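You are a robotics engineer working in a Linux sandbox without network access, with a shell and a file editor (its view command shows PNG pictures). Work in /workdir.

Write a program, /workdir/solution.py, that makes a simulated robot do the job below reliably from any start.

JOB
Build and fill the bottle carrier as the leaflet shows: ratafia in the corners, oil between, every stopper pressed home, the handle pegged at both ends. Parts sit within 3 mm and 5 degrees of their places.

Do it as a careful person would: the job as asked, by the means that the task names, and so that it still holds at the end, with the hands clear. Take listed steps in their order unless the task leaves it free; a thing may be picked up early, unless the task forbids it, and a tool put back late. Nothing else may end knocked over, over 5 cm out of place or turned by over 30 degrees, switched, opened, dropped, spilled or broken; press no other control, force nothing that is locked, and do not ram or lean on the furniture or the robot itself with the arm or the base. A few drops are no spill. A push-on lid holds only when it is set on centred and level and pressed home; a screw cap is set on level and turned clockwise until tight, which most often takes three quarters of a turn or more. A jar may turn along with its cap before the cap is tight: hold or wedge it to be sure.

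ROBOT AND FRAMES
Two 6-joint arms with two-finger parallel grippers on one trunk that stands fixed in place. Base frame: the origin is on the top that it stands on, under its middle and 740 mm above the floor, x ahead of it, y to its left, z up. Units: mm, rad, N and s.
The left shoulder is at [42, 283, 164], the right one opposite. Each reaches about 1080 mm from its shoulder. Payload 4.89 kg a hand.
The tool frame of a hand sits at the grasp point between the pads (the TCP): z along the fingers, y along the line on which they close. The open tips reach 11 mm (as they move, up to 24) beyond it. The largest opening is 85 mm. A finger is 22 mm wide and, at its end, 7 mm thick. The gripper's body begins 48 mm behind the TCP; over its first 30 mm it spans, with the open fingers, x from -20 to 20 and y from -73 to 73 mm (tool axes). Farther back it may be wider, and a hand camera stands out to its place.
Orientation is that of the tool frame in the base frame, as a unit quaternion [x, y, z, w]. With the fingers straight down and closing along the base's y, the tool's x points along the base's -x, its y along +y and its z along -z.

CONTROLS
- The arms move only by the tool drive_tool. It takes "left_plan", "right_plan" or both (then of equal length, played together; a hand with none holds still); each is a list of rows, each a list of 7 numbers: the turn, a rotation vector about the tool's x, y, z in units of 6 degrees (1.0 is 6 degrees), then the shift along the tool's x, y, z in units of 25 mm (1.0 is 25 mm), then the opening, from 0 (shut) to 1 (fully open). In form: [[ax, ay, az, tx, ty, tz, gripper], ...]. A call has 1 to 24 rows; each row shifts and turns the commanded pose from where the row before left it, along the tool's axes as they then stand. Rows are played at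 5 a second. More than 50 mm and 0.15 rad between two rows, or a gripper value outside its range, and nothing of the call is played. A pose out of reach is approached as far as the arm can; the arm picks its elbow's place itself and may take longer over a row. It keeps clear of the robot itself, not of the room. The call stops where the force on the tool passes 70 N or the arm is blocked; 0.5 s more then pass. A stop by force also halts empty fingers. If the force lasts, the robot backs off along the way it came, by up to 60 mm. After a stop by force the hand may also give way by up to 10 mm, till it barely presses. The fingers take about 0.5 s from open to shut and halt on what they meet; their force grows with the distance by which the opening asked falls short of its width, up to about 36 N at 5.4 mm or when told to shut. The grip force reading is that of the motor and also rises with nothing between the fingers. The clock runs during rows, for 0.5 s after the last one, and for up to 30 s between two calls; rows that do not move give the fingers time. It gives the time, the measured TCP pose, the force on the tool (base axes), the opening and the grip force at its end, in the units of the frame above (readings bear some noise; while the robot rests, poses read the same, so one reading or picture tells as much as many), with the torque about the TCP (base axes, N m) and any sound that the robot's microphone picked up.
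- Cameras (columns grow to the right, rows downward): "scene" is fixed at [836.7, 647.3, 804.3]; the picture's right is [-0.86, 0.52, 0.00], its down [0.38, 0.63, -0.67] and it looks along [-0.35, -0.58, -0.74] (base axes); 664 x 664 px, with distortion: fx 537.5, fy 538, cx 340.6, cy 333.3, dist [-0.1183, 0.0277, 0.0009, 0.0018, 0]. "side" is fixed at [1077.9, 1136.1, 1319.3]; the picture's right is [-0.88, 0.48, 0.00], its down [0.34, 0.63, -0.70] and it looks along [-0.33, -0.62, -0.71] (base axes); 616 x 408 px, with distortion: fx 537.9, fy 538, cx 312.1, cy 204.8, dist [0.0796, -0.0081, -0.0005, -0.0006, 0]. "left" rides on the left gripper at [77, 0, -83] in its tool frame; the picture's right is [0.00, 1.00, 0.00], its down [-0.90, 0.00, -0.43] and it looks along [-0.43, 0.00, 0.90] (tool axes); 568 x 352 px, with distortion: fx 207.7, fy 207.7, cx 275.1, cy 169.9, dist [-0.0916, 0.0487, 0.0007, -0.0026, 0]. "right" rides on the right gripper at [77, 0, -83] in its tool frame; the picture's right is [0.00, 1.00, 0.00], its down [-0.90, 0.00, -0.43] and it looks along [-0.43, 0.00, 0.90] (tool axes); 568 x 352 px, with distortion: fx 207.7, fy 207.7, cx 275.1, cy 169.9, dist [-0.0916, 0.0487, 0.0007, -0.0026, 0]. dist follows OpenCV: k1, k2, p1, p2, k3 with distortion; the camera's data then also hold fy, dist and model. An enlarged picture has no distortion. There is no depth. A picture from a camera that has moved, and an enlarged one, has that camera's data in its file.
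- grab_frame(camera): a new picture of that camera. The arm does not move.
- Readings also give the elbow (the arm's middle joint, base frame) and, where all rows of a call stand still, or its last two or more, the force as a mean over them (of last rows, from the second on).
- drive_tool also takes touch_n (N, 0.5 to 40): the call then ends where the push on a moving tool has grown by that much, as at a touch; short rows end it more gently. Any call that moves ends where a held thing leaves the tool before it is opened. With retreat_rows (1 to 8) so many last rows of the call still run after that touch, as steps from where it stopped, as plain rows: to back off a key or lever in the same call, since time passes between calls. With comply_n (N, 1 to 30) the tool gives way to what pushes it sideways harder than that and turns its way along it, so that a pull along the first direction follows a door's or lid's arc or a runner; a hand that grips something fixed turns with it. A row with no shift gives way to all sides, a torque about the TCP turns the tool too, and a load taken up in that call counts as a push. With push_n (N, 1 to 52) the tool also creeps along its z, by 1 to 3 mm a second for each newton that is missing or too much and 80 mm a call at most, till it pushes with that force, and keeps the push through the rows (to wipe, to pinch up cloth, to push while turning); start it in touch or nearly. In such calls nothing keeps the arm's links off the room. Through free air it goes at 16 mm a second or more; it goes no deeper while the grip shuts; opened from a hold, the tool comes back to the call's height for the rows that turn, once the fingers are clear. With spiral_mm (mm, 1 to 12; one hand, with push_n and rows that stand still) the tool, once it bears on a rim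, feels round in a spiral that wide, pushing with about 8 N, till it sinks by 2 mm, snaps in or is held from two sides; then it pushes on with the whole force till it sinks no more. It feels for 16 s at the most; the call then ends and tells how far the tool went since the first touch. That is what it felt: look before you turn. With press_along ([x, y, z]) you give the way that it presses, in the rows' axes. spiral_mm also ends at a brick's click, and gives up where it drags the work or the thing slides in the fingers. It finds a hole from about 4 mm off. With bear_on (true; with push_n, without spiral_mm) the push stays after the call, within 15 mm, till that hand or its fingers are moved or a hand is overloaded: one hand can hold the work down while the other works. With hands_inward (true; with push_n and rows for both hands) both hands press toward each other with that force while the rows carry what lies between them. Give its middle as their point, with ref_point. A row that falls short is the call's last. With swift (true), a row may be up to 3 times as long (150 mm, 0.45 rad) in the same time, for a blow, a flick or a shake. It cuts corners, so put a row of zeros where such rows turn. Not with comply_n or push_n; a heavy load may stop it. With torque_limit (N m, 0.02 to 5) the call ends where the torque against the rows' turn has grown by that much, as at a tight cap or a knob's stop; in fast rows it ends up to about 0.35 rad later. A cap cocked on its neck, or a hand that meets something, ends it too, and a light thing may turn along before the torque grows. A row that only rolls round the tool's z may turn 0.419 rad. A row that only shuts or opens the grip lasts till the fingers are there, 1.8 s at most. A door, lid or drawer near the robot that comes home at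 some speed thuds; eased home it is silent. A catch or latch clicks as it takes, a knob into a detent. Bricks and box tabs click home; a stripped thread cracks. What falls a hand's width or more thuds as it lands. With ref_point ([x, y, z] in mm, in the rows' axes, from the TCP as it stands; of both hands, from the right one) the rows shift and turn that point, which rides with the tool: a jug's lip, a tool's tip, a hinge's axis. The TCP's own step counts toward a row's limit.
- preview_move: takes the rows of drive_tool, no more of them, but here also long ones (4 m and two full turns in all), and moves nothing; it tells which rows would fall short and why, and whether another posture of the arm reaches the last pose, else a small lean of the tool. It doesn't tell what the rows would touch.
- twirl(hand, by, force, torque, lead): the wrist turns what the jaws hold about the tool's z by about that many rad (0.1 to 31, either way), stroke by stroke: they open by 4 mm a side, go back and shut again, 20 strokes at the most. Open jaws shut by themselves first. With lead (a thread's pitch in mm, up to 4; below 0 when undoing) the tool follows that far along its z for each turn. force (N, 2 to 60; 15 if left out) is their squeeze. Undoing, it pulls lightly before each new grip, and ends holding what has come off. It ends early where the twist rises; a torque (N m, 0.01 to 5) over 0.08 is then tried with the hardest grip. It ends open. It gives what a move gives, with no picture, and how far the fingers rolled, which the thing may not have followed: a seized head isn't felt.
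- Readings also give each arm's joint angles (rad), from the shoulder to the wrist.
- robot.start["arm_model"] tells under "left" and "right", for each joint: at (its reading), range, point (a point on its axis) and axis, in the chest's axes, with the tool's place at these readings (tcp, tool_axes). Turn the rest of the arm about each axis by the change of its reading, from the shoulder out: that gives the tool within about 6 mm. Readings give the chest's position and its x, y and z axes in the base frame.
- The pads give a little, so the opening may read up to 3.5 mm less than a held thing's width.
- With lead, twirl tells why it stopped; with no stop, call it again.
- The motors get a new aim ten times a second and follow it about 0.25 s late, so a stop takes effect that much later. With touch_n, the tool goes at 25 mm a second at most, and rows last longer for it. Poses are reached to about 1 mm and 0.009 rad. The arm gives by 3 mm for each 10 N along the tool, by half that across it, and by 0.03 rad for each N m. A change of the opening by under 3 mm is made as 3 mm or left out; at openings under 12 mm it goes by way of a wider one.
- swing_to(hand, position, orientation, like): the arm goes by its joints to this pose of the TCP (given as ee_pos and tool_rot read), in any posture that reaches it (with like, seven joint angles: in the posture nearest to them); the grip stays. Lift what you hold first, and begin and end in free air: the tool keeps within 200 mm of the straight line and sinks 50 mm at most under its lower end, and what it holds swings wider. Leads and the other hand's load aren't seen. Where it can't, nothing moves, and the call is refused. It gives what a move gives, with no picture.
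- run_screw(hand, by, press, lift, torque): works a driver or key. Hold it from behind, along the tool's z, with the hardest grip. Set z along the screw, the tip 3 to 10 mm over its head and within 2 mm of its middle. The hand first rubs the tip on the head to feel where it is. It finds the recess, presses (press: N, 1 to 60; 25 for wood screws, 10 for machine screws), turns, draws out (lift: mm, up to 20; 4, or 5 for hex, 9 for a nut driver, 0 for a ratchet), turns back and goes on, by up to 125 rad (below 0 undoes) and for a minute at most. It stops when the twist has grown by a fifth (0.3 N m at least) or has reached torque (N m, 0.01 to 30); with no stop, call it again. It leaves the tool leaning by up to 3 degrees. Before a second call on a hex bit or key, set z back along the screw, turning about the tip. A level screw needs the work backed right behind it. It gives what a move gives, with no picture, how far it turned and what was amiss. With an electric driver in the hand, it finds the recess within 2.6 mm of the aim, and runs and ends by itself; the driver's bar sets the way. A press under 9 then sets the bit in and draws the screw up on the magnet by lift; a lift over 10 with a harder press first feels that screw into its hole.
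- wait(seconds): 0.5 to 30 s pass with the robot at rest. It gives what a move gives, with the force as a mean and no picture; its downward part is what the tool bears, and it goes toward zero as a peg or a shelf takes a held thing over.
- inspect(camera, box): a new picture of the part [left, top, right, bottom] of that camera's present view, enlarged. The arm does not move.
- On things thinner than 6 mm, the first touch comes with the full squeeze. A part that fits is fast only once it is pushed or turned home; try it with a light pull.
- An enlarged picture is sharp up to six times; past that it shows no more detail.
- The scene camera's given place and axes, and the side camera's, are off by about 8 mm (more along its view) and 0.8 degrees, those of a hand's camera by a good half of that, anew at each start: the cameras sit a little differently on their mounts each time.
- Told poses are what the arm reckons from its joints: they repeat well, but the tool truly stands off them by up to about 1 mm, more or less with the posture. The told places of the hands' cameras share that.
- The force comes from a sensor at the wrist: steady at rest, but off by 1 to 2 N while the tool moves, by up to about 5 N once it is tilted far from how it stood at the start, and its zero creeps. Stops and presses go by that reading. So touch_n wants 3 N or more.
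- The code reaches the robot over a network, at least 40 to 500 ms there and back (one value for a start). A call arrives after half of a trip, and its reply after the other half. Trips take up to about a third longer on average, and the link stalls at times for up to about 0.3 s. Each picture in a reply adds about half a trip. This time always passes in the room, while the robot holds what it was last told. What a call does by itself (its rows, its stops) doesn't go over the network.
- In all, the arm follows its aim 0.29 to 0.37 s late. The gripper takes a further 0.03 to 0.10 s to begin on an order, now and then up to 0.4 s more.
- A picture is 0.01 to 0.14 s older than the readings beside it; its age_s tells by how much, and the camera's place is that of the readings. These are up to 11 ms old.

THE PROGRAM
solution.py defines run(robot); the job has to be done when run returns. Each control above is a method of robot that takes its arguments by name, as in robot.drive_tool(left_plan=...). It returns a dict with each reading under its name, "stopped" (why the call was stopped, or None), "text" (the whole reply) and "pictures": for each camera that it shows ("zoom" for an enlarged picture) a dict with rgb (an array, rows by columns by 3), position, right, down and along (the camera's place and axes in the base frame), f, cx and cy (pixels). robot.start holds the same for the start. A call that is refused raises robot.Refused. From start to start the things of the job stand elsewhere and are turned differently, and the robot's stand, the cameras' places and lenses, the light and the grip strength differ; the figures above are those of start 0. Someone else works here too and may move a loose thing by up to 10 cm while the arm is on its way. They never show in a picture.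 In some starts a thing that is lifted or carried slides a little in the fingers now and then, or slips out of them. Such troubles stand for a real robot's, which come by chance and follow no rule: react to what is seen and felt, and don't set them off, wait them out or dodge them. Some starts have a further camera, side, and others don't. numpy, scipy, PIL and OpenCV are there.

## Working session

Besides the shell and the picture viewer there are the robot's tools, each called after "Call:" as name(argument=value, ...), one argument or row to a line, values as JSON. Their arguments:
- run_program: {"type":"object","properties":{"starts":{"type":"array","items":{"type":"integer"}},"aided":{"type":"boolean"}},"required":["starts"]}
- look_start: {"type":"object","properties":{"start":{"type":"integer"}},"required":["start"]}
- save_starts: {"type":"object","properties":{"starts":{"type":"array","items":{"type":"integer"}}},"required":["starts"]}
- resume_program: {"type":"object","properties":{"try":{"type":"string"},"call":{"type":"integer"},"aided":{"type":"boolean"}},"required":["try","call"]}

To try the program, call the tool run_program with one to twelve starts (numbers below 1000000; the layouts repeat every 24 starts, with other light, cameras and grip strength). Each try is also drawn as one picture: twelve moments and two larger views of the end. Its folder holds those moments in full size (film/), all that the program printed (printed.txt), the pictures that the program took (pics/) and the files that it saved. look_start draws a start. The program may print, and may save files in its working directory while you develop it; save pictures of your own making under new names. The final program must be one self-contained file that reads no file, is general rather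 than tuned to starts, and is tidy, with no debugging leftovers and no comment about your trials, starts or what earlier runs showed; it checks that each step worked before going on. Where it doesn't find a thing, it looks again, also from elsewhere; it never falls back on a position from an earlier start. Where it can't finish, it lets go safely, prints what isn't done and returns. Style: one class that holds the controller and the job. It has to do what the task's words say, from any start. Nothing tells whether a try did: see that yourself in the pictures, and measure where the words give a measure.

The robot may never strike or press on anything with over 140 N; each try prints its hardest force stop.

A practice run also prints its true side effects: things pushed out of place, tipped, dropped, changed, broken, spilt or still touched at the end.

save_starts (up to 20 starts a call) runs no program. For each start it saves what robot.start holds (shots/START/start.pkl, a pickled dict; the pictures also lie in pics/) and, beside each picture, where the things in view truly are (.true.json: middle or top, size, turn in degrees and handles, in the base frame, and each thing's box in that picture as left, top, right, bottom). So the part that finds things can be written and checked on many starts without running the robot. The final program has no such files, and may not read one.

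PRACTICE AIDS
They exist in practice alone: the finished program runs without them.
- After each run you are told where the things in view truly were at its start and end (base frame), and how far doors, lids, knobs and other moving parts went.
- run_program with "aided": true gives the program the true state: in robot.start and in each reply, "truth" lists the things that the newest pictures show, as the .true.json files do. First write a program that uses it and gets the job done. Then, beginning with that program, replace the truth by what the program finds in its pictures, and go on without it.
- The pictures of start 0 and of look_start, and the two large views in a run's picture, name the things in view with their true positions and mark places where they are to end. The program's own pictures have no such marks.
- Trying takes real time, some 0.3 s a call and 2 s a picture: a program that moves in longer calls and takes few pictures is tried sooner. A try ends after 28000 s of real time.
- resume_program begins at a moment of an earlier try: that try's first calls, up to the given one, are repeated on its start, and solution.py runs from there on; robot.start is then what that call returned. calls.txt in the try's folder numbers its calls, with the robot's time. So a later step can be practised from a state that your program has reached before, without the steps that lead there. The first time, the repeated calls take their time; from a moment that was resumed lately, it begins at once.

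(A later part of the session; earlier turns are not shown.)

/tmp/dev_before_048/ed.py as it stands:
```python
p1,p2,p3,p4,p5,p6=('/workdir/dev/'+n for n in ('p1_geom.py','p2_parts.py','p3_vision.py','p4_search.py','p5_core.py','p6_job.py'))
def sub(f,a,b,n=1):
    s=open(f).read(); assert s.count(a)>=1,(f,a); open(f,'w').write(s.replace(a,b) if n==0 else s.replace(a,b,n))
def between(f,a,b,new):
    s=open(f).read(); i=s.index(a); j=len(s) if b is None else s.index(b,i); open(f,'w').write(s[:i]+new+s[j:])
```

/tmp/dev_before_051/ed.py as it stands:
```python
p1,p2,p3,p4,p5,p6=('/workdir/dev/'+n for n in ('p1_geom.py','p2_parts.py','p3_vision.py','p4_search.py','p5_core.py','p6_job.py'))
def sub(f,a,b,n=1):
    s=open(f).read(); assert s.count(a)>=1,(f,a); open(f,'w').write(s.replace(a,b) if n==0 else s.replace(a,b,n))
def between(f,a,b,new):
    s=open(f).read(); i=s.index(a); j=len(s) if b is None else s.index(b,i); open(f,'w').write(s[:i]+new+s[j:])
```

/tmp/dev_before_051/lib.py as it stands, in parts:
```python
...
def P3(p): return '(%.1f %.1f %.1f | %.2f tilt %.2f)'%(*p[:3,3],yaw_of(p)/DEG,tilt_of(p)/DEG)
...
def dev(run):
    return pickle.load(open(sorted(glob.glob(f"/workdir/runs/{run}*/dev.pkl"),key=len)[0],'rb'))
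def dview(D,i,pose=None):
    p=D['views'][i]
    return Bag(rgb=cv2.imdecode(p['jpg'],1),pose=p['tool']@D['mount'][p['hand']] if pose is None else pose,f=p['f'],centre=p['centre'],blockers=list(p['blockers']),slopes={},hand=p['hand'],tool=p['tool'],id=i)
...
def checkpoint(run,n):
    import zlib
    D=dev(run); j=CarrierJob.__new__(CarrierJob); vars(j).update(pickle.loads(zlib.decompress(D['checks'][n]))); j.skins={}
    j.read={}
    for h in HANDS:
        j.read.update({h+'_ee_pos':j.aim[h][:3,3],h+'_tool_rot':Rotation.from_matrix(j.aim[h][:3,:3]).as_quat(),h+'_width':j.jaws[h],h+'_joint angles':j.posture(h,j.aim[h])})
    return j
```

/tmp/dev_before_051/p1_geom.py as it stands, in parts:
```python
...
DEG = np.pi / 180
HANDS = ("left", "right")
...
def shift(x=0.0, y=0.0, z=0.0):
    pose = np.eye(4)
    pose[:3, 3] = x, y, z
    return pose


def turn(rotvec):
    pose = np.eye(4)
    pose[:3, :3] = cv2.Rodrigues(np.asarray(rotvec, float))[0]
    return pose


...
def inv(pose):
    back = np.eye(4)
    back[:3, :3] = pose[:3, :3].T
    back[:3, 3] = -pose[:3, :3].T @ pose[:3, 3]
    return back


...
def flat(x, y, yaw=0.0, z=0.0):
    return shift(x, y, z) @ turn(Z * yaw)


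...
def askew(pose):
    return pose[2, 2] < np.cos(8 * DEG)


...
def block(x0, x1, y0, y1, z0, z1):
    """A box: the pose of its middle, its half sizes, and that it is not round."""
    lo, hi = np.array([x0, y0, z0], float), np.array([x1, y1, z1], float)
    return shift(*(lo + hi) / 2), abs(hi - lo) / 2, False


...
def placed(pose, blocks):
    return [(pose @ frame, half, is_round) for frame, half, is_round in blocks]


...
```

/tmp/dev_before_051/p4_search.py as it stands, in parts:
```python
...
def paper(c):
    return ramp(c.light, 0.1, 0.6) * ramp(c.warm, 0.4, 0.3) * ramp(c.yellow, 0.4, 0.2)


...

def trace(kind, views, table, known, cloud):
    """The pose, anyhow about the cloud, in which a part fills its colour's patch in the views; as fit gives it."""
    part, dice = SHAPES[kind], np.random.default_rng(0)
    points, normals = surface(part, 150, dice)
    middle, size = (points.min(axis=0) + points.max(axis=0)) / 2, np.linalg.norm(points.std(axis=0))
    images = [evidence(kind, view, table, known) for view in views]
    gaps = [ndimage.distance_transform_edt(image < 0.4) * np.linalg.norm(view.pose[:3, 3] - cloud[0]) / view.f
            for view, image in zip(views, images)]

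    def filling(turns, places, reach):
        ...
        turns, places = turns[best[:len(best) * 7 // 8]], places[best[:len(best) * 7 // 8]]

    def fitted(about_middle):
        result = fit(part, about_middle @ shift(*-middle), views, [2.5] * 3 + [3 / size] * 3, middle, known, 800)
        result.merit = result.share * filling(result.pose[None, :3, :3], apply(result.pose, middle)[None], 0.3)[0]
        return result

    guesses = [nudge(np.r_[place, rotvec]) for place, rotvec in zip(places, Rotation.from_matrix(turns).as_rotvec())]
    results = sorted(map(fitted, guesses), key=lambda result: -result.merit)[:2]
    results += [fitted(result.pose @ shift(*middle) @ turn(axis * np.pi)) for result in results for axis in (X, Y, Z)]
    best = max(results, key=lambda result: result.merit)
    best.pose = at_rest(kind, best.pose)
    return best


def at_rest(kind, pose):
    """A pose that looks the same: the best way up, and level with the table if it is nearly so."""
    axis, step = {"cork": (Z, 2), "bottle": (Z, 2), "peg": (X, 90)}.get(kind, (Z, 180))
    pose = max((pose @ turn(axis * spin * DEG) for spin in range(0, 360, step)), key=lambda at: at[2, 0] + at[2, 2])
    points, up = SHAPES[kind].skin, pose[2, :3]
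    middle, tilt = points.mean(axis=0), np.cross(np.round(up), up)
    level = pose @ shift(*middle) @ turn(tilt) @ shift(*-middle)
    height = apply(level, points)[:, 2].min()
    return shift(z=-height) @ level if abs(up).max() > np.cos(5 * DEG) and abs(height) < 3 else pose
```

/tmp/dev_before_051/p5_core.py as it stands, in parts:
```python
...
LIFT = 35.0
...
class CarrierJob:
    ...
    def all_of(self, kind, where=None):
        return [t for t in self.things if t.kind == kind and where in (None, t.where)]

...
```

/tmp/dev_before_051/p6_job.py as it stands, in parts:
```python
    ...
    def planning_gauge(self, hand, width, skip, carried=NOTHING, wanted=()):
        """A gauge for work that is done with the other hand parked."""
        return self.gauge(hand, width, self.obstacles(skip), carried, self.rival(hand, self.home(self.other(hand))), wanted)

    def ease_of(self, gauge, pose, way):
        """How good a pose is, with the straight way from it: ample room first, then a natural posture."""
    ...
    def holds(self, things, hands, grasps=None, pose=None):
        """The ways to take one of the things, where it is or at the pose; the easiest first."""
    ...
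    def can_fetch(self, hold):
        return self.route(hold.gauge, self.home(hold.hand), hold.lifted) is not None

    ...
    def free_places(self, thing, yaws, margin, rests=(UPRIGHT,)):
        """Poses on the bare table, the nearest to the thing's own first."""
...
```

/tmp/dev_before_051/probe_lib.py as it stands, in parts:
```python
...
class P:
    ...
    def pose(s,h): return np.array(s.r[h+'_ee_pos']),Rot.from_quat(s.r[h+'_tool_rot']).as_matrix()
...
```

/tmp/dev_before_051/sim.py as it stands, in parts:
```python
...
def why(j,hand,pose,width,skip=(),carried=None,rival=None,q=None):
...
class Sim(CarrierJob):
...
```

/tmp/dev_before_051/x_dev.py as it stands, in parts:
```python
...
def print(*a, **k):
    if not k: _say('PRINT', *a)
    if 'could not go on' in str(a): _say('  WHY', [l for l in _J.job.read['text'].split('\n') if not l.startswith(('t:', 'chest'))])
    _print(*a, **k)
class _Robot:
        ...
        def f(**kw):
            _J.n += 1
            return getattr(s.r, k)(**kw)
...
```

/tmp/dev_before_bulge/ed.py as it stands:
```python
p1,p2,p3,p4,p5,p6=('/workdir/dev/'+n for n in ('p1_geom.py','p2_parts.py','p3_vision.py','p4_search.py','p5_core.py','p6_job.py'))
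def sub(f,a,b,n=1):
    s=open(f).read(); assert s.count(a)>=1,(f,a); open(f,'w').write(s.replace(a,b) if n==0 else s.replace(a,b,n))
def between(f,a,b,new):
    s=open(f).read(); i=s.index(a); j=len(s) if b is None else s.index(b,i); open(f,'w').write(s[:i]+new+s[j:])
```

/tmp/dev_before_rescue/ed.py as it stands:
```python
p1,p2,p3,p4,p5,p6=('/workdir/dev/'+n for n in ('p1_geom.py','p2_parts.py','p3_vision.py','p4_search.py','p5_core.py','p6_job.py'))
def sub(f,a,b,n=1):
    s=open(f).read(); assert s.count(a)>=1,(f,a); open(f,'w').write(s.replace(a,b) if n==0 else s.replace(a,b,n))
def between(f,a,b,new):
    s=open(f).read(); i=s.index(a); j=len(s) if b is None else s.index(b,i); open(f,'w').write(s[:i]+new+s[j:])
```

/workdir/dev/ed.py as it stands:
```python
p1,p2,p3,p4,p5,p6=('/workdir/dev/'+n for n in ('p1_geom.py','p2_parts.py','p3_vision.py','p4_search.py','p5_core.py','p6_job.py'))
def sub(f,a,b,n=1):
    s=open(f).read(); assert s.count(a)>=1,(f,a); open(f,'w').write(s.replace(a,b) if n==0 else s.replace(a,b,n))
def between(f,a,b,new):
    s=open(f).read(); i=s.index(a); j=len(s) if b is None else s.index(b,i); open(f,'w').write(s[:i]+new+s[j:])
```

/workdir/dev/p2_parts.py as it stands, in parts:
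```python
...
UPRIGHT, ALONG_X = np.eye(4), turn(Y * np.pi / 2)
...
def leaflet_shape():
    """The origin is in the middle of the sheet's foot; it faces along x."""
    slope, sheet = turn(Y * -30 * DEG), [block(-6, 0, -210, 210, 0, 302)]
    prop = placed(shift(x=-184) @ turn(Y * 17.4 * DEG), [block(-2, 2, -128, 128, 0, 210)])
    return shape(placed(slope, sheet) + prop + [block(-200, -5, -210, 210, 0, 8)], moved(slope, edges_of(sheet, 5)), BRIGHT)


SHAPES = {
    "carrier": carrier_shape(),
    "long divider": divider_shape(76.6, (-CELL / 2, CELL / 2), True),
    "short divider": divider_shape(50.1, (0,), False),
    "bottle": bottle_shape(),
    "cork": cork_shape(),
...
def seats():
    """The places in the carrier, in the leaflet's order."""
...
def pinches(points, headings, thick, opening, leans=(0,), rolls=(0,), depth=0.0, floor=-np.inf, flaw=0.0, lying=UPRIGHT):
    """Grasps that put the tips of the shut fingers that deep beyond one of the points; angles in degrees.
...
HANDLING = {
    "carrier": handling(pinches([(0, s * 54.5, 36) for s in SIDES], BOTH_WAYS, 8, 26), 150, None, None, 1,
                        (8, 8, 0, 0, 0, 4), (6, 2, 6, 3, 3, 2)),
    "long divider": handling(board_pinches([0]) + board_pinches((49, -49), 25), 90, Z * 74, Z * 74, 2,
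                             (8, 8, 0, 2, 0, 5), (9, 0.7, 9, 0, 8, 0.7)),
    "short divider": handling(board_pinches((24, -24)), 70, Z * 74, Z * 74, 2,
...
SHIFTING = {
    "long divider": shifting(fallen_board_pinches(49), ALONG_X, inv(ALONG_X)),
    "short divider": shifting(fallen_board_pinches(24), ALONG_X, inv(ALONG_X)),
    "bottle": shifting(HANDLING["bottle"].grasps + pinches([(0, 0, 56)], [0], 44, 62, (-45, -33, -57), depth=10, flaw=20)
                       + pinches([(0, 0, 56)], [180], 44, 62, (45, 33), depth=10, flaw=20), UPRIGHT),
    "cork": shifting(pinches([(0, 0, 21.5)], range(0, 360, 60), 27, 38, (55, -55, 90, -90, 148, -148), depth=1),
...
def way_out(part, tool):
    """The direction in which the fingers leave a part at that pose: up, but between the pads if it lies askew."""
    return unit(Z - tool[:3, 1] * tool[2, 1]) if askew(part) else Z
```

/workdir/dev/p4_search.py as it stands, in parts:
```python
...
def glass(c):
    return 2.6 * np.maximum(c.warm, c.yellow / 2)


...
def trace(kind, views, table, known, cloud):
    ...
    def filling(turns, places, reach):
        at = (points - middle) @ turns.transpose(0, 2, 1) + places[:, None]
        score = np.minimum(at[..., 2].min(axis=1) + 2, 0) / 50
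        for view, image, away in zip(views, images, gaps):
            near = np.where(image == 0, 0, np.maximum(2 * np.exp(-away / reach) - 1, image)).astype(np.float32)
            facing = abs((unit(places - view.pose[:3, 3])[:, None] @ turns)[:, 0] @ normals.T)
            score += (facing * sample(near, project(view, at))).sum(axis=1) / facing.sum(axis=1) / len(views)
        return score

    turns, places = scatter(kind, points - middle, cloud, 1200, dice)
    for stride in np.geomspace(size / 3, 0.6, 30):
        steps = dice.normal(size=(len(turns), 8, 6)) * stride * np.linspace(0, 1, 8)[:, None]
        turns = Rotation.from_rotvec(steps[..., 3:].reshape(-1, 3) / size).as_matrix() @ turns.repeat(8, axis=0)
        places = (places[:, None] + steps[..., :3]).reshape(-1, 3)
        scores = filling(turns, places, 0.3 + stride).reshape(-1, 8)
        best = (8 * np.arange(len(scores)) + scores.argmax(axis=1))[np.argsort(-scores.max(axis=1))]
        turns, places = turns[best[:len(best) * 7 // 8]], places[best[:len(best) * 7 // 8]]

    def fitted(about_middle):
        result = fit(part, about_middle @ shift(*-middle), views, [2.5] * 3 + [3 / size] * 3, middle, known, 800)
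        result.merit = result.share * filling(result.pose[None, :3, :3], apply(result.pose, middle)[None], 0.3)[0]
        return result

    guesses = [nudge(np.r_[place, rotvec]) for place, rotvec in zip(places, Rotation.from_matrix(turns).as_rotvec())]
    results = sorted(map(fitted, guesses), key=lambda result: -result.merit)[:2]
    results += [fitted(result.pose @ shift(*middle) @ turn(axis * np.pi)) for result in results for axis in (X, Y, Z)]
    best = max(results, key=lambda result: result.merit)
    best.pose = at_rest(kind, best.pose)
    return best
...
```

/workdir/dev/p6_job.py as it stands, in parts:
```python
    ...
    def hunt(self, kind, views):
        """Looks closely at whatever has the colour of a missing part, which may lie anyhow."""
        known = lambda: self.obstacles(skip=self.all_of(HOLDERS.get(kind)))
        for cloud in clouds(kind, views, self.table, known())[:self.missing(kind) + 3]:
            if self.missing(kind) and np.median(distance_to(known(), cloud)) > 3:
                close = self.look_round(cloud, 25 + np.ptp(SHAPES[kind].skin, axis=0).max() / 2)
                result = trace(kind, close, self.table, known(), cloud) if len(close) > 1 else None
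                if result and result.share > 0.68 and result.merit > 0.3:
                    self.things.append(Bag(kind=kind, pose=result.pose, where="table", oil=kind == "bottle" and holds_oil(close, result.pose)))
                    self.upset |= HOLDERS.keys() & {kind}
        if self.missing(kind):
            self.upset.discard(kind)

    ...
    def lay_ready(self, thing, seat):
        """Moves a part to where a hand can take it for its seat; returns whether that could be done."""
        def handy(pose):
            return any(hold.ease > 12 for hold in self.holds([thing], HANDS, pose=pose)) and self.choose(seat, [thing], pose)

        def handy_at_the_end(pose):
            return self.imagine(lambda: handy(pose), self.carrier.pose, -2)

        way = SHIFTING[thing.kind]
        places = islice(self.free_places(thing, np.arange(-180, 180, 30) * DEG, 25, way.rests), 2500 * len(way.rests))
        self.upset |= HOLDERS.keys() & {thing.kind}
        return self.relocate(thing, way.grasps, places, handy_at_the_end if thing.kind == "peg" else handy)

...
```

View /tmp/m.png

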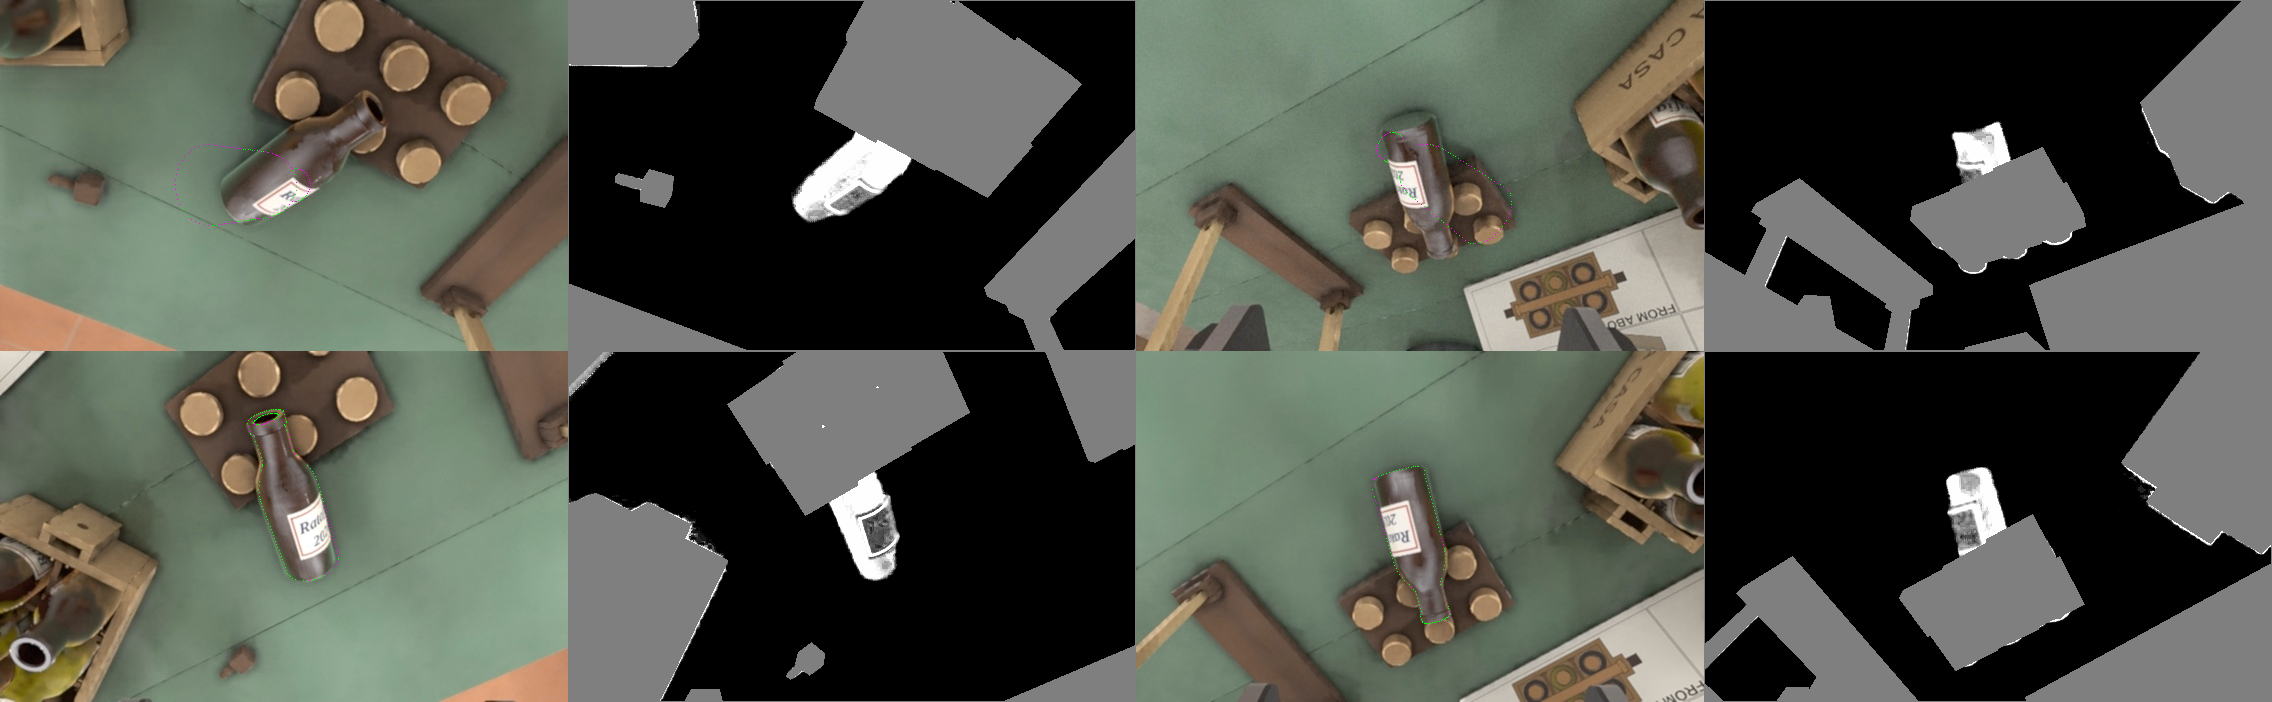

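```bash
cd /workdir; export OMP_NUM_THREADS=1 OPENBLAS_NUM_THREADS=1; cat > /tmp/t15.py <<'E'
import sys; sys.argv=['x']
exec(open('/workdir/dev/sim.py').read())
j=checkpoint('052_start144',475)
b=j.all_of('bottle','table'); print([(P3(t.pose),t.oil) for t in b]); b=b[0]; print(b.pose)
for g in SHIFTING['bottle'].grasps:
    at=b.pose@g.pose
    if at[2,2]<-np.cos(62*DEG):
        for hand in HANDS:
            ga=j.planning_gauge(hand,g.opening,[b],wanted=placed(b.pose,SHAPES['bottle'].blocks))
            print(hand,g.thick,P3(at),'low %.1f'%ga.lowest(at),'ease %.1f'%j.ease_of(ga,at,way_out(b.pose,at)*LIFT),why(j,hand,at,g.opening,[b]))
E
python3 /tmp/t15.py
```

```text
[('(507.3 229.0 20.7 | -11.10 tilt 74.72)', np.False_)]
[[  0.26   0.23  -0.94 507.33]
 [ -0.05   0.97   0.23 228.96]
 [  0.96  -0.01   0.26  20.71]
 [  0.     0.     0.     1.  ]]
left 25 (391.4 256.5 54.3 | -51.96 tilt 55.99) low 21.0 ease -inf no IK
right 25 (391.4 256.5 54.3 | -51.96 tilt 55.99) low 21.0 ease -inf q1.19/0.88/-1.6 walls h369 a-31 c99; leaflet h30 a-50 c99; tray h3 a92 c99; tray h3 a120 c99; tray h6 a91 c99; cork h0 a89 c99; cork h2 a122 c99
left 25 (391.6 257.0 54.4 | -12.61 tilt 52.73) low 31.7 ease -inf no IK
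right 25 (391.6 257.0 54.4 | -12.61 tilt 52.73) low 31.7 ease -inf q1.19/0.88/-1.8 walls h372 a-32 c99; leaflet h36 a-50 c99; cork h6 a128 c99; cork h-2 a117 c99
left 25 (391.7 257.6 54.2 | 25.98 tilt 56.28) low 20.6 ease -inf no IK
right 25 (391.7 257.6 54.2 | 25.98 tilt 56.28) low 20.6 ease -inf q1.20/0.94/-2.0 walls h375 a-33 c99; leaflet h42 a-27 c99; tray h3 a113 c99; cork h-6 a74 c99; cork h-5 a114 c99
left 25 (391.7 257.0 54.5 | 167.31 tilt 49.73) low 31.3 ease -inf no IK
right 25 (391.7 257.0 54.5 | 167.31 tilt 49.73) low 31.3 ease -inf q1.18/0.86/1.3 walls h349 a-31 c99; leaflet h6 a-41 c99; cork h5 a128 c99; cork h-2 a118 c99
left 25 (391.8 257.6 54.3 | -156.61 tilt 53.88) low 20.3 ease -inf no IK
right 25 (391.8 257.6 54.3 | -156.61 tilt 53.88) low 20.3 ease -inf q1.19/0.94/1.1 walls h349 a-32 c99; leaflet h7 a-14 c99; tray h2 a113 c99; tray h6 a89 c99; cork h-4 a76 c99; cork h-5 a114 c99
left 25 (391.5 256.4 54.4 | 130.59 tilt 53.54) low 20.6 ease -inf no IK
right 25 (391.5 256.4 54.4 | 130.59 tilt 53.54) low 20.6 ease -inf q1.17/0.86/1.6 walls h352 a-31 c99; leaflet h8 a-50 c99; tray h3 a96 c99; tray h3 a125 c99; tray h6 a122 c99; tray h5 a94 c99; cork h1 a90 c99; cork h1 a122 c99
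left 25 (392.5 256.8 55.2 | 166.92 tilt 29.73) low 29.9 ease -inf q-0.00/0.01/-0.2 leaflet h42 a-21 c99; cork h4 a112 c99; cork h5 a128 c99; cork h0 a120 c99
right 25 (392.5 256.8 55.2 | 166.92 tilt 29.73) low 29.9 ease -inf q1.09/0.78/1.3 walls h362 a-25 c99; cork h4 a112 c99; cork h5 a128 c99; cork h0 a121 c99
left 25 (392.6 257.9 54.9 | -170.45 tilt 39.37) low 19.4 ease -inf no IK
right 25 (392.6 257.9 54.9 | -170.45 tilt 39.37) low 19.4 ease -inf q1.12/0.97/1.2 walls h367 a-28 c99; tray h1 a117 c99; tray h3 a107 c99; cork h1 a88 c99; cork h-5 a113 c99
left 25 (392.6 258.7 54.1 | -155.07 tilt 58.63) low 14.1 ease -inf no IK
right 25 (392.6 258.7 54.1 | -155.07 tilt 58.63) low 14.1 ease -inf q1.16/1.33/1.1 walls h366 a-30 c99; leaflet h39 a-53 c99; tray h-0 a99 c99; tray h-2 a88 c99; tray h1 a82 c99; tray h-4 a69 c99; handle h41 a-22 c99; cork h-5 a61 c99; cork h-0 a86 c99; cork h-4 a103 c99
left 25 (391.8 255.1 54.2 | 128.33 tilt 57.71) low 15.0 ease -inf q0.61/0.57/-0.5 leaflet h22 a-49 c99; tray h-3 a81 c99; tray h1 a109 c99; tray h-0 a116 c99; tray h-2 a90 c99; cork h-6 a73 c99; cork h3 a90 c99
right 25 (391.8 255.1 54.2 | 128.33 tilt 57.71) low 15.0 ease -inf q1.07/0.85/1.7 walls h352 a-23 c99; leaflet h22 a-49 c99; carrier h78 a-1 c99; tray h-3 a81 c99; tray h1 a109 c99; tray h-0 a116 c99; tray h-2 a90 c99; bottle h99 a3 c99; cork h-6 a74 c99; cork h3 a90 c99
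left 25 (392.1 255.8 54.9 | 144.07 tilt 38.65) low 19.7 ease -inf q0.36/0.23/-0.3 leaflet h33 a-50 c99; tray h3 a109 c99; tray h5 a127 c99; tray h4 a127 c99; tray h2 a109 c99; cork h2 a96 c99; cork h3 a118 c99
right 25 (392.1 255.8 54.9 | 144.07 tilt 38.65) low 19.7 ease -inf q1.07/0.74/1.5 walls h356 a-24 c99; leaflet h33 a-24 c99; tray h3 a109 c99; tray h5 a127 c99; tray h4 a127 c99; tray h2 a109 c99; cork h2 a96 c99; cork h3 a118 c99
left 44 (449.0 243.2 46.0 | 166.92 tilt 29.73) low 23.8 ease -inf q0.05/0.18/-0.2 leaflet h85 a-19 c99
right 44 (449.0 243.2 46.0 | 166.92 tilt 29.73) low 23.8 ease -inf q1.01/0.81/1.2 walls h418 a-19 c99
left 44 (447.0 243.7 44.5 | 167.12 tilt 41.73) low 22.8 ease -inf q0.01/0.43/-0.2 leaflet h60 a-46 c99; tray h6 a96 c99; cork h6 a89 c99
right 44 (447.0 243.7 44.5 | 167.12 tilt 41.73) low 22.8 ease -inf q1.07/0.85/1.2 walls h407 a-24 c99; tray h6 a96 c99; cork h6 a89 c99
left 44 (451.3 242.7 47.0 | 166.76 tilt 17.73) low 25.4 ease -inf q0.07/0.09/-0.2 leaflet h106 a-6 c99
right 44 (451.3 242.7 47.0 | 166.76 tilt 17.73) low 25.4 ease -inf q0.95/0.79/1.2 walls h436 a-14 c99
left 44 (449.0 243.2 46.0 | -13.08 tilt 29.73) low 23.8 ease -inf q0.05/0.18/3.0 leaflet h123 a-19 c99
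right 44 (449.0 243.2 46.0 | -13.08 tilt 29.73) low 23.8 ease -inf q1.01/0.81/-1.9 walls h451 a-19 c99
left 44 (447.0 243.7 44.5 | -12.88 tilt 41.73) low 22.8 ease -inf q0.01/0.42/3.0 leaflet h97 a-46 c99; tray h6 a96 c99; cork h6 a89 c99
right 44 (447.0 243.7 44.5 | -12.88 tilt 41.73) low 22.8 ease -inf q1.07/0.85/-1.9 walls h435 a-24 c99; tray h6 a96 c99; cork h6 a89 c99
```

```bash
cd /workdir; cat /tmp/t9.py; grep -l TRACE runs/*/log.txt; grep -h TRACE runs/*/log.txt | wc -l; cat /tmp/sim_all.txt | cut -c1-200
```

```text
exec(open('/workdir/dev/lib.py').read())
cases=[('044_start87',0,'handle 288,-422,100 up'),('044_start87',1,'handle'),('044_start87',5,'cork lying 370,-367'),('044_start87',6,'cork lying 182,-312'),('044_start87',7,'none'),
('042_start4',0,'long 355,-246,32 t39'),('042_start4',4,'cork up 430,80'),('040_start72',0,'flat short'),('041_start4',0,'handle 419,365,100'),('041_start4',4,'long 355,-246,32 t39'),('041_start4',5,'short 392,-281 t8'),('041_start4',10,'cork 428,197,21'),('041_start4',11,'cork 430,245,21'),('041_start4',12,'cork 430,80'),('041_start4',36,'long on end 420,-211'),('041_start4',13,'none')]
if len(sys.argv)>1: cases=[cases[int(a)] for a in sys.argv[1:]]
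Ds={}
for run,k,note in cases:
    D=Ds[run]=Ds.get(run) or dev(run); f=D['fits'][k]; vs=[dview(D,i,p) for i,p in f['views']]
    t=time.time(); r=trace(f['kind'],vs,D['table'],f['blockers'],f['cloud']); sk=SHAPES[f['kind']].skin
    print(run,k,len(vs),'%-24s'%note,'->',np.round(apply(r.pose,(sk.min(0)+sk.max(0))/2),0),'z',np.round(r.pose[:3,2],2),'xz %.2f'%r.pose[2,0],'sh %.2f mer %.2f low %.1f  %.0fs'%(r.share,r.merit,apply(r.pose,sk)[:,2].min(),time.time()-t),flush=True)
runs/040_start72/log.txt
runs/041_start4/log.txt
runs/042_start4/log.txt
runs/044_start87/log.txt
runs/045_start13/log.txt
runs/047_start159/log.txt
runs/050_start69/log.txt
runs/052_start144/log.txt
76
```

```bash
cd /workdir; export OMP_NUM_THREADS=1 OPENBLAS_NUM_THREADS=1; python3 - <<'E'
exec(open('/workdir/dev/ed.py').read())
sub(p4,"near = np.where(image == 0, 0, np.maximum","near = np.where(image == 0, 0.3, np.maximum")
s=open('/tmp/t9.py').read()
s=s.replace("cases=[","cases=[('052_start144',0,'bottle 448,242,37'),('052_start144',1,'bottle 448,242,37'),('052_start144',2,'bottle 448,242,37'),('050_start69',1,'bottle 648,-130,22'),('050_start69',17,'bottle 575,-152,22'),",1)
open('/tmp/t9.py','w').write(s)
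E
python3 /tmp/t9.py
```

```text
052_start144 0 4 bottle 448,242,37        -> [450. 242.  33.] z [ 0.89 -0.42  0.19] xz 0.98 sh 0.51 mer 0.29 low -0.5  15s
052_start144 1 4 bottle 448,242,37        -> [449. 245.  33.] z [ 0.92 -0.38  0.12] xz 0.99 sh 0.53 mer 0.30 low 3.4  13s
052_start144 2 4 bottle 448,242,37        -> [449. 243.  36.] z [-0.95  0.22  0.24] xz 0.97 sh 0.73 mer 0.38 low -0.1  12s
050_start69 1 6 bottle 648,-130,22       -> [ 648. -129.   22.] z [-0.02  1.    0.  ] xz 1.00 sh 0.88 mer 0.67 low 0.0  19s
050_start69 17 6 bottle 575,-152,22       -> [ 577. -153.   22.] z [ 0.92  0.39 -0.  ] xz 1.00 sh 0.81 mer 0.51 low 0.0  15s
044_start87 0 2 handle 288,-422,100 up   -> [ 288. -422.  100.] z [0. 0. 1.] xz 0.00 sh 0.93 mer 0.66 low 12.2  8s
044_start87 1 4 handle                   -> [ 288. -423.   98.] z [ 0. -0.  1.] xz 0.00 sh 0.74 mer 0.30 low 9.9  11s
044_start87 5 3 cork lying 370,-367      -> [ 370. -369.   12.] z [0.23 0.48 0.85] xz 0.53 sh 0.41 mer 0.34 low -3.8  5s
044_start87 6 3 cork lying 182,-312      -> [ 182. -312.   13.] z [ 0.99 -0.1  -0.  ] xz 1.00 sh 0.84 mer 0.74 low 0.0  8s
044_start87 7 3 none                     -> [ 373. -441.   67.] z [ 0.01  0.02 -1.  ] xz 0.02 sh 0.22 mer 0.12 low 53.2  12s
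042_start4 0 6 long 355,-246,32 t39     -> [ 356. -244.   33.] z [0.57 0.27 0.78] xz 0.02 sh 0.83 mer 0.69 low 10.2  20s
042_start4 4 5 cork up 430,80           -> [430.  80.  14.] z [0. 0. 1.] xz 0.00 sh 0.79 mer 0.53 low 0.0  12s
040_start72 0 6 flat short               -> [ 412. -347.    3.] z [ 0.86 -0.52  0.  ] xz 0.00 sh 0.92 mer 0.91 low 0.0  26s
041_start4 0 6 handle 419,365,100       -> [419. 365.  99.] z [-0. -0.  1.] xz 0.00 sh 0.94 mer 0.92 low 11.9  22s
041_start4 4 6 long 355,-246,32 t39     -> [ 362. -244.   30.] z [-0.23 -0.04 -0.97] xz 0.06 sh 0.62 mer 0.57 low 0.8  15s
041_start4 5 6 short 392,-281 t8        -> [ 397. -278.   37.] z [-0.01 -0.01  1.  ] xz 0.00 sh 0.78 mer 0.63 low 12.2  11s
041_start4 10 6 cork 428,197,21          -> [429. 197.  22.] z [-0.02 -0.01  1.  ] xz 0.02 sh 0.92 mer 0.92 low 7.9  15s
041_start4 11 6 cork 430,245,21          -> [430. 246.  22.] z [-0.   -0.02  1.  ] xz 0.02 sh 0.84 mer 0.84 low 8.2  16s
041_start4 12 5 cork 430,80              -> [430.  80.  17.] z [-0.    0.01  1.  ] xz 0.01 sh 0.76 mer 0.76 low 2.9  15s
041_start4 36 6 long on end 420,-211     -> [ 419. -212.   77.] z [ 0.4  -0.92  0.  ] xz 1.00 sh 0.87 mer 0.84 low 0.0  14s
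041_start4 13 5 none                     -> [330. 382.  86.] z [-0.01  1.    0.06] xz 1.00 sh 0.33 mer 0.15 low 72.7  12s
```

```bash
cd /workdir; export OMP_NUM_THREADS=1 OPENBLAS_NUM_THREADS=1; python3 - <<'E'
exec(open('/workdir/dev/ed.py').read())
sub(p4,"""        best = (8 * np.arange(len(scores)) + scores.argmax(axis=1))[np.argsort(-scores.max(axis=1))]
        turns, places = turns[best[:len(best) * 7 // 8]], places[best[:len(best) * 7 // 8]]
""","""        best = (8 * np.arange(len(scores)) + scores.argmax(axis=1))[np.argsort(-scores.max(axis=1))]
        ways = np.round(turns[best, :, 2]) @ [1, 3, 9]
        better_alike = np.tril(ways[:, None] == ways).sum(axis=1)
        best = best[np.argsort(0.01 * better_alike - scores.ravel()[best])[:len(best) * 7 // 8]]
        turns, places = turns[best], places[best]
""")
E
python3 /tmp/t9.py; cat /tmp/sim_all.txt | cut -c1-200
```

```text
052_start144 0 4 bottle 448,242,37        -> [448. 245.  29.] z [ 0.91 -0.37  0.18] xz 0.98 sh 0.46 mer 0.26 low -3.9  11s
052_start144 1 4 bottle 448,242,37        -> [447. 244.  31.] z [ 0.88 -0.41  0.22] xz 0.97 sh 0.50 mer 0.29 low -4.1  11s
052_start144 2 4 bottle 448,242,37        -> [449. 243.  38.] z [-0.9   0.23  0.37] xz 0.93 sh 0.68 mer 0.37 low -5.8  10s
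050_start69 1 6 bottle 648,-130,22       -> [ 648. -129.   22.] z [-0.02  1.    0.  ] xz 1.00 sh 0.87 mer 0.67 low 0.0  13s
050_start69 17 6 bottle 575,-152,22       -> [ 577. -153.   22.] z [ 0.92  0.39 -0.  ] xz 1.00 sh 0.81 mer 0.51 low 0.0  15s
044_start87 0 2 handle 288,-422,100 up   -> [ 288. -422.  100.] z [-0.  0.  1.] xz 0.00 sh 0.93 mer 0.66 low 12.0  7s
044_start87 1 4 handle                   -> [ 288. -423.  119.] z [-0. -0.  1.] xz 0.00 sh 0.75 mer 0.30 low 30.9  12s
044_start87 5 3 cork lying 370,-367      -> [ 374. -369.   13.] z [-0.96  0.26 -0.  ] xz 1.00 sh 0.90 mer 0.74 low 0.0  8s
044_start87 6 3 cork lying 182,-312      -> [ 182. -312.   13.] z [ 0.99 -0.1  -0.  ] xz 1.00 sh 0.84 mer 0.73 low 0.0  4s
044_start87 7 3 none                     -> [ 373. -442.   66.] z [ 0.02 -0.12 -0.99] xz 0.12 sh 0.17 mer 0.10 low 50.7  4s
042_start4 0 6 long 355,-246,32 t39     -> [ 356. -244.   33.] z [0.57 0.27 0.78] xz 0.02 sh 0.83 mer 0.69 low 10.2  17s
042_start4 4 5 cork up 430,80           -> [430.  80.  14.] z [-0.  0.  1.] xz 0.00 sh 0.78 mer 0.52 low -0.0  13s
040_start72 0 6 flat short               -> [ 412. -347.    3.] z [ 0.86 -0.52  0.  ] xz 0.00 sh 0.91 mer 0.90 low 0.0  10s
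041_start4 0 6 handle 419,365,100       -> [419. 365.  99.] z [ 0. -0.  1.] xz 0.00 sh 0.94 mer 0.92 low 11.8  11s
041_start4 4 6 long 355,-246,32 t39     -> [ 356. -244.   33.] z [0.56 0.27 0.78] xz 0.02 sh 0.89 mer 0.77 low 10.5  13s
041_start4 5 6 short 392,-281 t8        -> [ 348. -301.   37.] z [0.1  0.05 0.99] xz 0.00 sh 0.77 mer 0.66 low 11.7  19s
041_start4 10 6 cork 428,197,21          -> [429. 197.  21.] z [-0.02 -0.01  1.  ] xz 0.02 sh 0.92 mer 0.92 low 6.9  17s
041_start4 11 6 cork 430,245,21          -> [430. 246.  22.] z [-0.03  0.01  1.  ] xz 0.03 sh 0.85 mer 0.85 low 8.1  9s
041_start4 12 5 cork 430,80              -> [430.  80.  14.] z [ 0. -0.  1.] xz 0.00 sh 0.76 mer 0.76 low -0.0  10s
041_start4 36 6 long on end 420,-211     -> [ 419. -212.   77.] z [ 0.4  -0.92  0.  ] xz 1.00 sh 0.88 mer 0.84 low 0.0  16s
041_start4 13 5 none                     -> [333. 374.  81.] z [ 0.07 -0.53 -0.84] xz 0.54 sh 0.36 mer 0.15 low 62.2  15s
1 ok least 5 rows 2859 cpu 163 ['moved carrier 120mm 30deg', 'moved bottle 89mm 0deg', 'moved peg 161mm -150deg']
0 ok least 2 rows 2776 cpu 233 ['moved carrier 28mm 40deg', 'moved handle 82mm 0deg', 'moved peg 221mm 120deg']
2 FAIL there is no room to work at the carrier's ends in make_room seat 0 least 15 rows 247 cpu 121 []
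17 ok least 12 rows 2712 cpu 102 ['moved carrier 28mm -10deg', 'moved peg 0mm -30deg']
7 ok least 9 rows 2492 cpu 104 ['moved carrier 0mm -10deg']
```

```bash
cd /workdir; export OMP_NUM_THREADS=1 OPENBLAS_NUM_THREADS=1; python3 - <<'E'
exec(open('/workdir/dev/ed.py').read())
sub(p4,"    return 2.6 * np.maximum(c.warm, c.yellow / 2)","    return np.maximum(2.6 * np.maximum(c.warm, c.yellow / 2), paper(c))")
E
python3 /tmp/t9.py 0 1 2 3 4; grep -h "SETDOWN\|PICK.*carrier" runs/0{39,38,37,36,35,34,33,32,31,30}_start{2,26,50,74}/log.txt 2>/dev/null | cut -c1-150; ls runs | grep -E "start(2|26|50)$"
```

```text
052_start144 0 4 bottle 448,242,37        -> [451. 248.  31.] z [ 0.83 -0.52  0.19] xz 0.98 sh 0.45 mer 0.28 low -2.6  8s
052_start144 1 4 bottle 448,242,37        -> [451. 249.  30.] z [ 0.85 -0.48  0.21] xz 0.98 sh 0.48 mer 0.29 low -4.6  13s
052_start144 2 4 bottle 448,242,37        -> [449. 242.  35.] z [-0.95  0.21  0.25] xz 0.97 sh 0.68 mer 0.44 low -1.5  11s
050_start69 1 6 bottle 648,-130,22       -> [ 648. -129.   22.] z [-0.02  1.    0.  ] xz 1.00 sh 0.88 mer 0.79 low 0.0  15s
050_start69 17 6 bottle 575,-152,22       -> [ 577. -153.   22.] z [0.92 0.4  0.  ] xz 1.00 sh 0.81 mer 0.55 low 0.0  19s
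  66.5 #33 PICK right carrier (447.3 -91.3 0.0|39.3 t0.0) heading 39 tilt 0 cpu 52
 112.5 #40 SETDOWN right (487.3 -71.3 0.0|49.3 t0.0)
1181.2 #485 SETDOWN left (657.4 -8.8 9.0|-35.4 t0.0)
  70.0 #33 PICK right carrier (449.0 -89.5 0.0|39.2 t0.0) heading 39 tilt 0 cpu 28
008_start2
024_start2
032_start26
033_start50
```

```bash
cd /workdir; export OMP_NUM_THREADS=1 OPENBLAS_NUM_THREADS=1; cat > /tmp/t16.py <<'E'
exec(open('/workdir/dev/lib.py').read())
src=open('/workdir/dev/p4_search.py').read()
a=src.index('def trace('); b=src.index('def at_rest')
s=src[a:b].replace("    results = sorted(map(fitted, guesses), key=lambda result: -result.merit)[:2]","""    for g in guesses+[TRUE@shift(*middle)]:
        r=fitted(g); print(np.round(g[:3,3]),np.round(g[:3,2],2),'fill %.2f'%filling(g[None,:3,:3],g[None,:3,3],.3)[0],'sh %.2f mer %.2f'%(r.share,r.merit))
    results = sorted(map(fitted, guesses), key=lambda result: -result.merit)[:2]""")
exec(s)
D=dev('052_start144'); f=D['fits'][0]; vs=[dview(D,i,p) for i,p in f['views']]; TRUE=D['fits'][2]['pose']
trace('bottle',vs,D['table'],f['blockers'],f['cloud'])
E
python3 /tmp/t16.py; cat > /tmp/t17.py <<'E'
import sys; sys.argv=['x']
exec(open('/workdir/dev/sim.py').read())
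j=Sim(2); print(P3(j.carrier.pose))
way=HANDLING['peg']; grip=inv(way.grasps[0].pose)
for c in (j.carrier.pose, flat(487.3,-71.3,49.3*DEG)):
  for seat in j.seats[-2:]:
    for hand in HANDS:
        for off in (0*X,way.entry,way.lookout):
            print(hand,off,why(j,hand,c@seat.pose@shift(*off)@inv(grip),30,[t for t in j.things if t.where=='table' or t is j.carrier]))
for h in j.holds([j.carrier],HANDS): print(h.hand,h.ease,j.can_fetch(h))
for hand in HANDS:
    for g in HANDLING['carrier'].grasps: print(hand,why(j,hand,j.carrier.pose@g.pose,26,[j.carrier]))
E
python3 /tmp/t17.py
```

```text
[464. 228.  51.] [-0.02  0.67 -0.75] fill 0.72 sh 0.34 mer 0.24
[466. 227.  52.] [ 0.05  0.65 -0.76] fill 0.71 sh 0.35 mer 0.23
[464. 221.  57.] [-0.04 -0.64  0.77] fill 0.67 sh 0.37 mer 0.21
[471. 222.  53.] [ 0.02  0.67 -0.75] fill 0.69 sh 0.34 mer 0.19
[467. 225.  54.] [ 0.35  0.47 -0.81] fill 0.66 sh 0.40 mer 0.25
[465. 221.  56.] [-0.01 -0.65  0.76] fill 0.67 sh 0.34 mer 0.21
[457. 229.  54.] [ 0.05  0.62 -0.78] fill 0.68 sh 0.35 mer 0.21
[453. 233.  49.] [ 0.59  0.38 -0.71] fill 0.64 sh 0.41 mer 0.24
[461. 224.  57.] [-0.   -0.62  0.78] fill 0.66 sh 0.37 mer 0.20
[452. 248.  31.] [ 0.84 -0.5   0.22] fill 0.64 sh 0.46 mer 0.28
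[451. 248.  31.] [ 0.82 -0.53  0.2 ] fill 0.63 sh 0.45 mer 0.28
[468. 219.  57.] [-0.08 -0.64  0.77] fill 0.66 sh 0.32 mer 0.17
[467. 229.  53.] [ 0.51  0.22 -0.83] fill 0.63 sh 0.37 mer 0.20
[464. 228.  55.] [ 0.4   0.3  -0.87] fill 0.63 sh 0.41 mer 0.23
[452. 247.  29.] [ 0.81 -0.57  0.16] fill 0.63 sh 0.48 mer 0.28
[450. 245.  34.] [ 0.86 -0.46  0.22] fill 0.63 sh 0.46 mer 0.27
[464. 226.  51.] [ 0.58  0.27 -0.77] fill 0.63 sh 0.43 mer 0.26
[466. 224.  56.] [-0.02 -0.61  0.79] fill 0.65 sh 0.37 mer 0.21
[449. 243.  37.] [-0.94  0.23  0.26] fill 0.57 sh 0.68 mer 0.39
(447.6 -91.0 0.0 | 39.41 tilt 0.00)
left [0. 0. 0.] q0.38/0.59/-2.1 
left [-36.  -0.  -0.] q0.34/0.61/-2.2 
left [-50.   0. 130.] q0.32/0.49/-2.2 
right [0. 0. 0.] q0.51/0.70/3.0 leaflet h252 a2 c99
right [-36.  -0.  -0.] q0.52/0.78/3.0 leaflet h282 a-10 c99
right [-50.   0. 130.] q0.53/0.74/3.0 leaflet h337 a-2 c99
left [0. 0. 0.] q1.05/0.63/1.8 walls h350 a-21 c99
left [-36.  -0.  -0.] q1.10/0.66/1.8 walls h322 a-25 c99; leaflet h-3 a26 c99
left [-50.   0. 130.] q1.12/0.54/1.8 walls h301 a-26 c99
right [0. 0. 0.] q0.23/-0.04/-0.4 leaflet h11 a-35 c99
right [-36.  -0.  -0.] q0.16/-0.17/-0.5 leaflet h-3 a-42 c99
right [-50.   0. 130.] q0.12/-0.69/-0.5 walls h301 a-66 c99
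left [0. 0. 0.] q0.31/0.56/-2.0 
left [-36.  -0.  -0.] q0.26/0.58/-2.1 
left [-50.   0. 130.] q0.24/0.45/-2.1 
right [0. 0. 0.] q0.56/0.79/2.9 leaflet h278 a-6 c99
right [-36.  -0.  -0.] q0.57/0.88/2.9 leaflet h304 a-19 c99
right [-50.   0. 130.] q0.58/0.87/2.9 leaflet h356 a-16 c99
left [0. 0. 0.] q0.98/0.69/1.9 walls h419 a-15 c99
left [-36.  -0.  -0.] q1.03/0.72/1.9 walls h396 a-19 c99
left [-50.   0. 130.] q1.04/0.62/1.9 walls h377 a-20 c99
right [0. 0. 0.] q0.16/0.06/-0.7 
right [-36.  -0.  -0.] q0.07/-0.04/-0.7 leaflet h44 a-1 c99
right [-50.   0. 130.] q0.04/-0.48/-0.8 
right 34.23487485271918 True
right 32.83651087274591 True
left 29.779993339035702 True
right 29.230237072072594 True
left 29.217112561515513 True
left 25.83051032306516 True
left 25.346669854408294 True
right 18.582282363986018 True
left q0.70/0.41/1.4 
left q0.70/0.41/-1.8 
left q0.73/0.63/1.4 
left q0.73/0.63/-1.7 
right q0.55/0.27/-0.1 
right q0.55/0.27/3.0 
right q0.33/0.26/-0.4 
right q0.33/0.26/2.8 
```

```bash
cd /workdir; export OMP_NUM_THREADS=1 OPENBLAS_NUM_THREADS=1; cat /tmp/sim_all.txt | cut -c1-200; pkill -f dev/sim.py; python3 - <<'E'
exec(open('/workdir/dev/ed.py').read())
sub(p2,"prop = placed(shift(x=-184) @ turn(Y * 17.4 * DEG), [block(-2, 2, -128, 128, 0, 210)])","prop = placed(shift(x=-178) @ turn(Y * 17.4 * DEG), [block(-1, 1, -120, 120, 0, 200)])")
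sub(p6,"result.merit > 0.3:","result.merit > 0.35:")
sub(p2,"""pinches([(0, 0, 56)], [0], 44, 62, (-45, -33, -57), depth=10, flaw=20)
                       + pinches([(0, 0, 56)], [180], 44, 62, (45, 33), depth=10, flaw=20), UPRIGHT),""","""pinches([(0, 0, 56)], [0], 44, 62, (-45, -33, -57, -85), depth=10, flaw=20)
                       + pinches([(0, 0, 56)], [180], 44, 62, (45, 33, 85), depth=10, flaw=20), UPRIGHT, inv(ALONG_X)),""")
sub(p6,"""        places = islice(self.free_places(thing, np.arange(-180, 180, 30) * DEG, 25, way.rests), 2500 * len(way.rests))
""","""        rests = way.rests if askew(thing.pose) else way.rests[:1]
        places = islice(self.free_places(thing, np.arange(-180, 180, 30) * DEG, 25, rests), 2500 * len(rests))
""")
E
python3 /tmp/t17.py | sed -n 23,25p; python3 dev/sim.py 2 0; grep -n "def askew" -A4 dev/p1_geom.py
```

```text
1 ok least 5 rows 2859 cpu 163 ['moved carrier 120mm 30deg', 'moved bottle 89mm 0deg', 'moved peg 161mm -150deg']
0 ok least 2 rows 2776 cpu 233 ['moved carrier 28mm 40deg', 'moved handle 82mm 0deg', 'moved peg 221mm 120deg']
2 FAIL there is no room to work at the carrier's ends in make_room seat 0 least 15 rows 247 cpu 121 []
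17 ok least 12 rows 2712 cpu 102 ['moved carrier 28mm -10deg', 'moved peg 0mm -30deg']
7 ok least 9 rows 2492 cpu 104 ['moved carrier 0mm -10deg']
19 ok least 3 rows 2799 cpu 140 ['moved carrier 45mm 0deg', 'moved peg 0mm -30deg']
20 ok least 1 rows 2846 cpu 110 ['moved carrier 0mm 20deg', 'moved peg 60mm 60deg', 'moved peg 0mm -30deg']
right [0. 0. 0.] q0.16/0.06/-0.7 
right [-36.  -0.  -0.] q0.07/-0.04/-0.7 leaflet h44 a-1 c99
right [-50.   0. 130.] q0.04/-0.48/-0.8 
2 ok least 6 rows 2765 cpu 179 ['moved carrier 28mm 20deg', 'moved peg 28mm 0deg']
0 ok least 2 rows 2776 cpu 249 ['moved carrier 28mm 40deg', 'moved handle 82mm 0deg', 'moved peg 221mm 120deg']
65:def askew(pose):
66-    return pose[2, 2] < np.cos(8 * DEG)
67-
68-
69-def wrap(angle, period=2 * np.pi):
```

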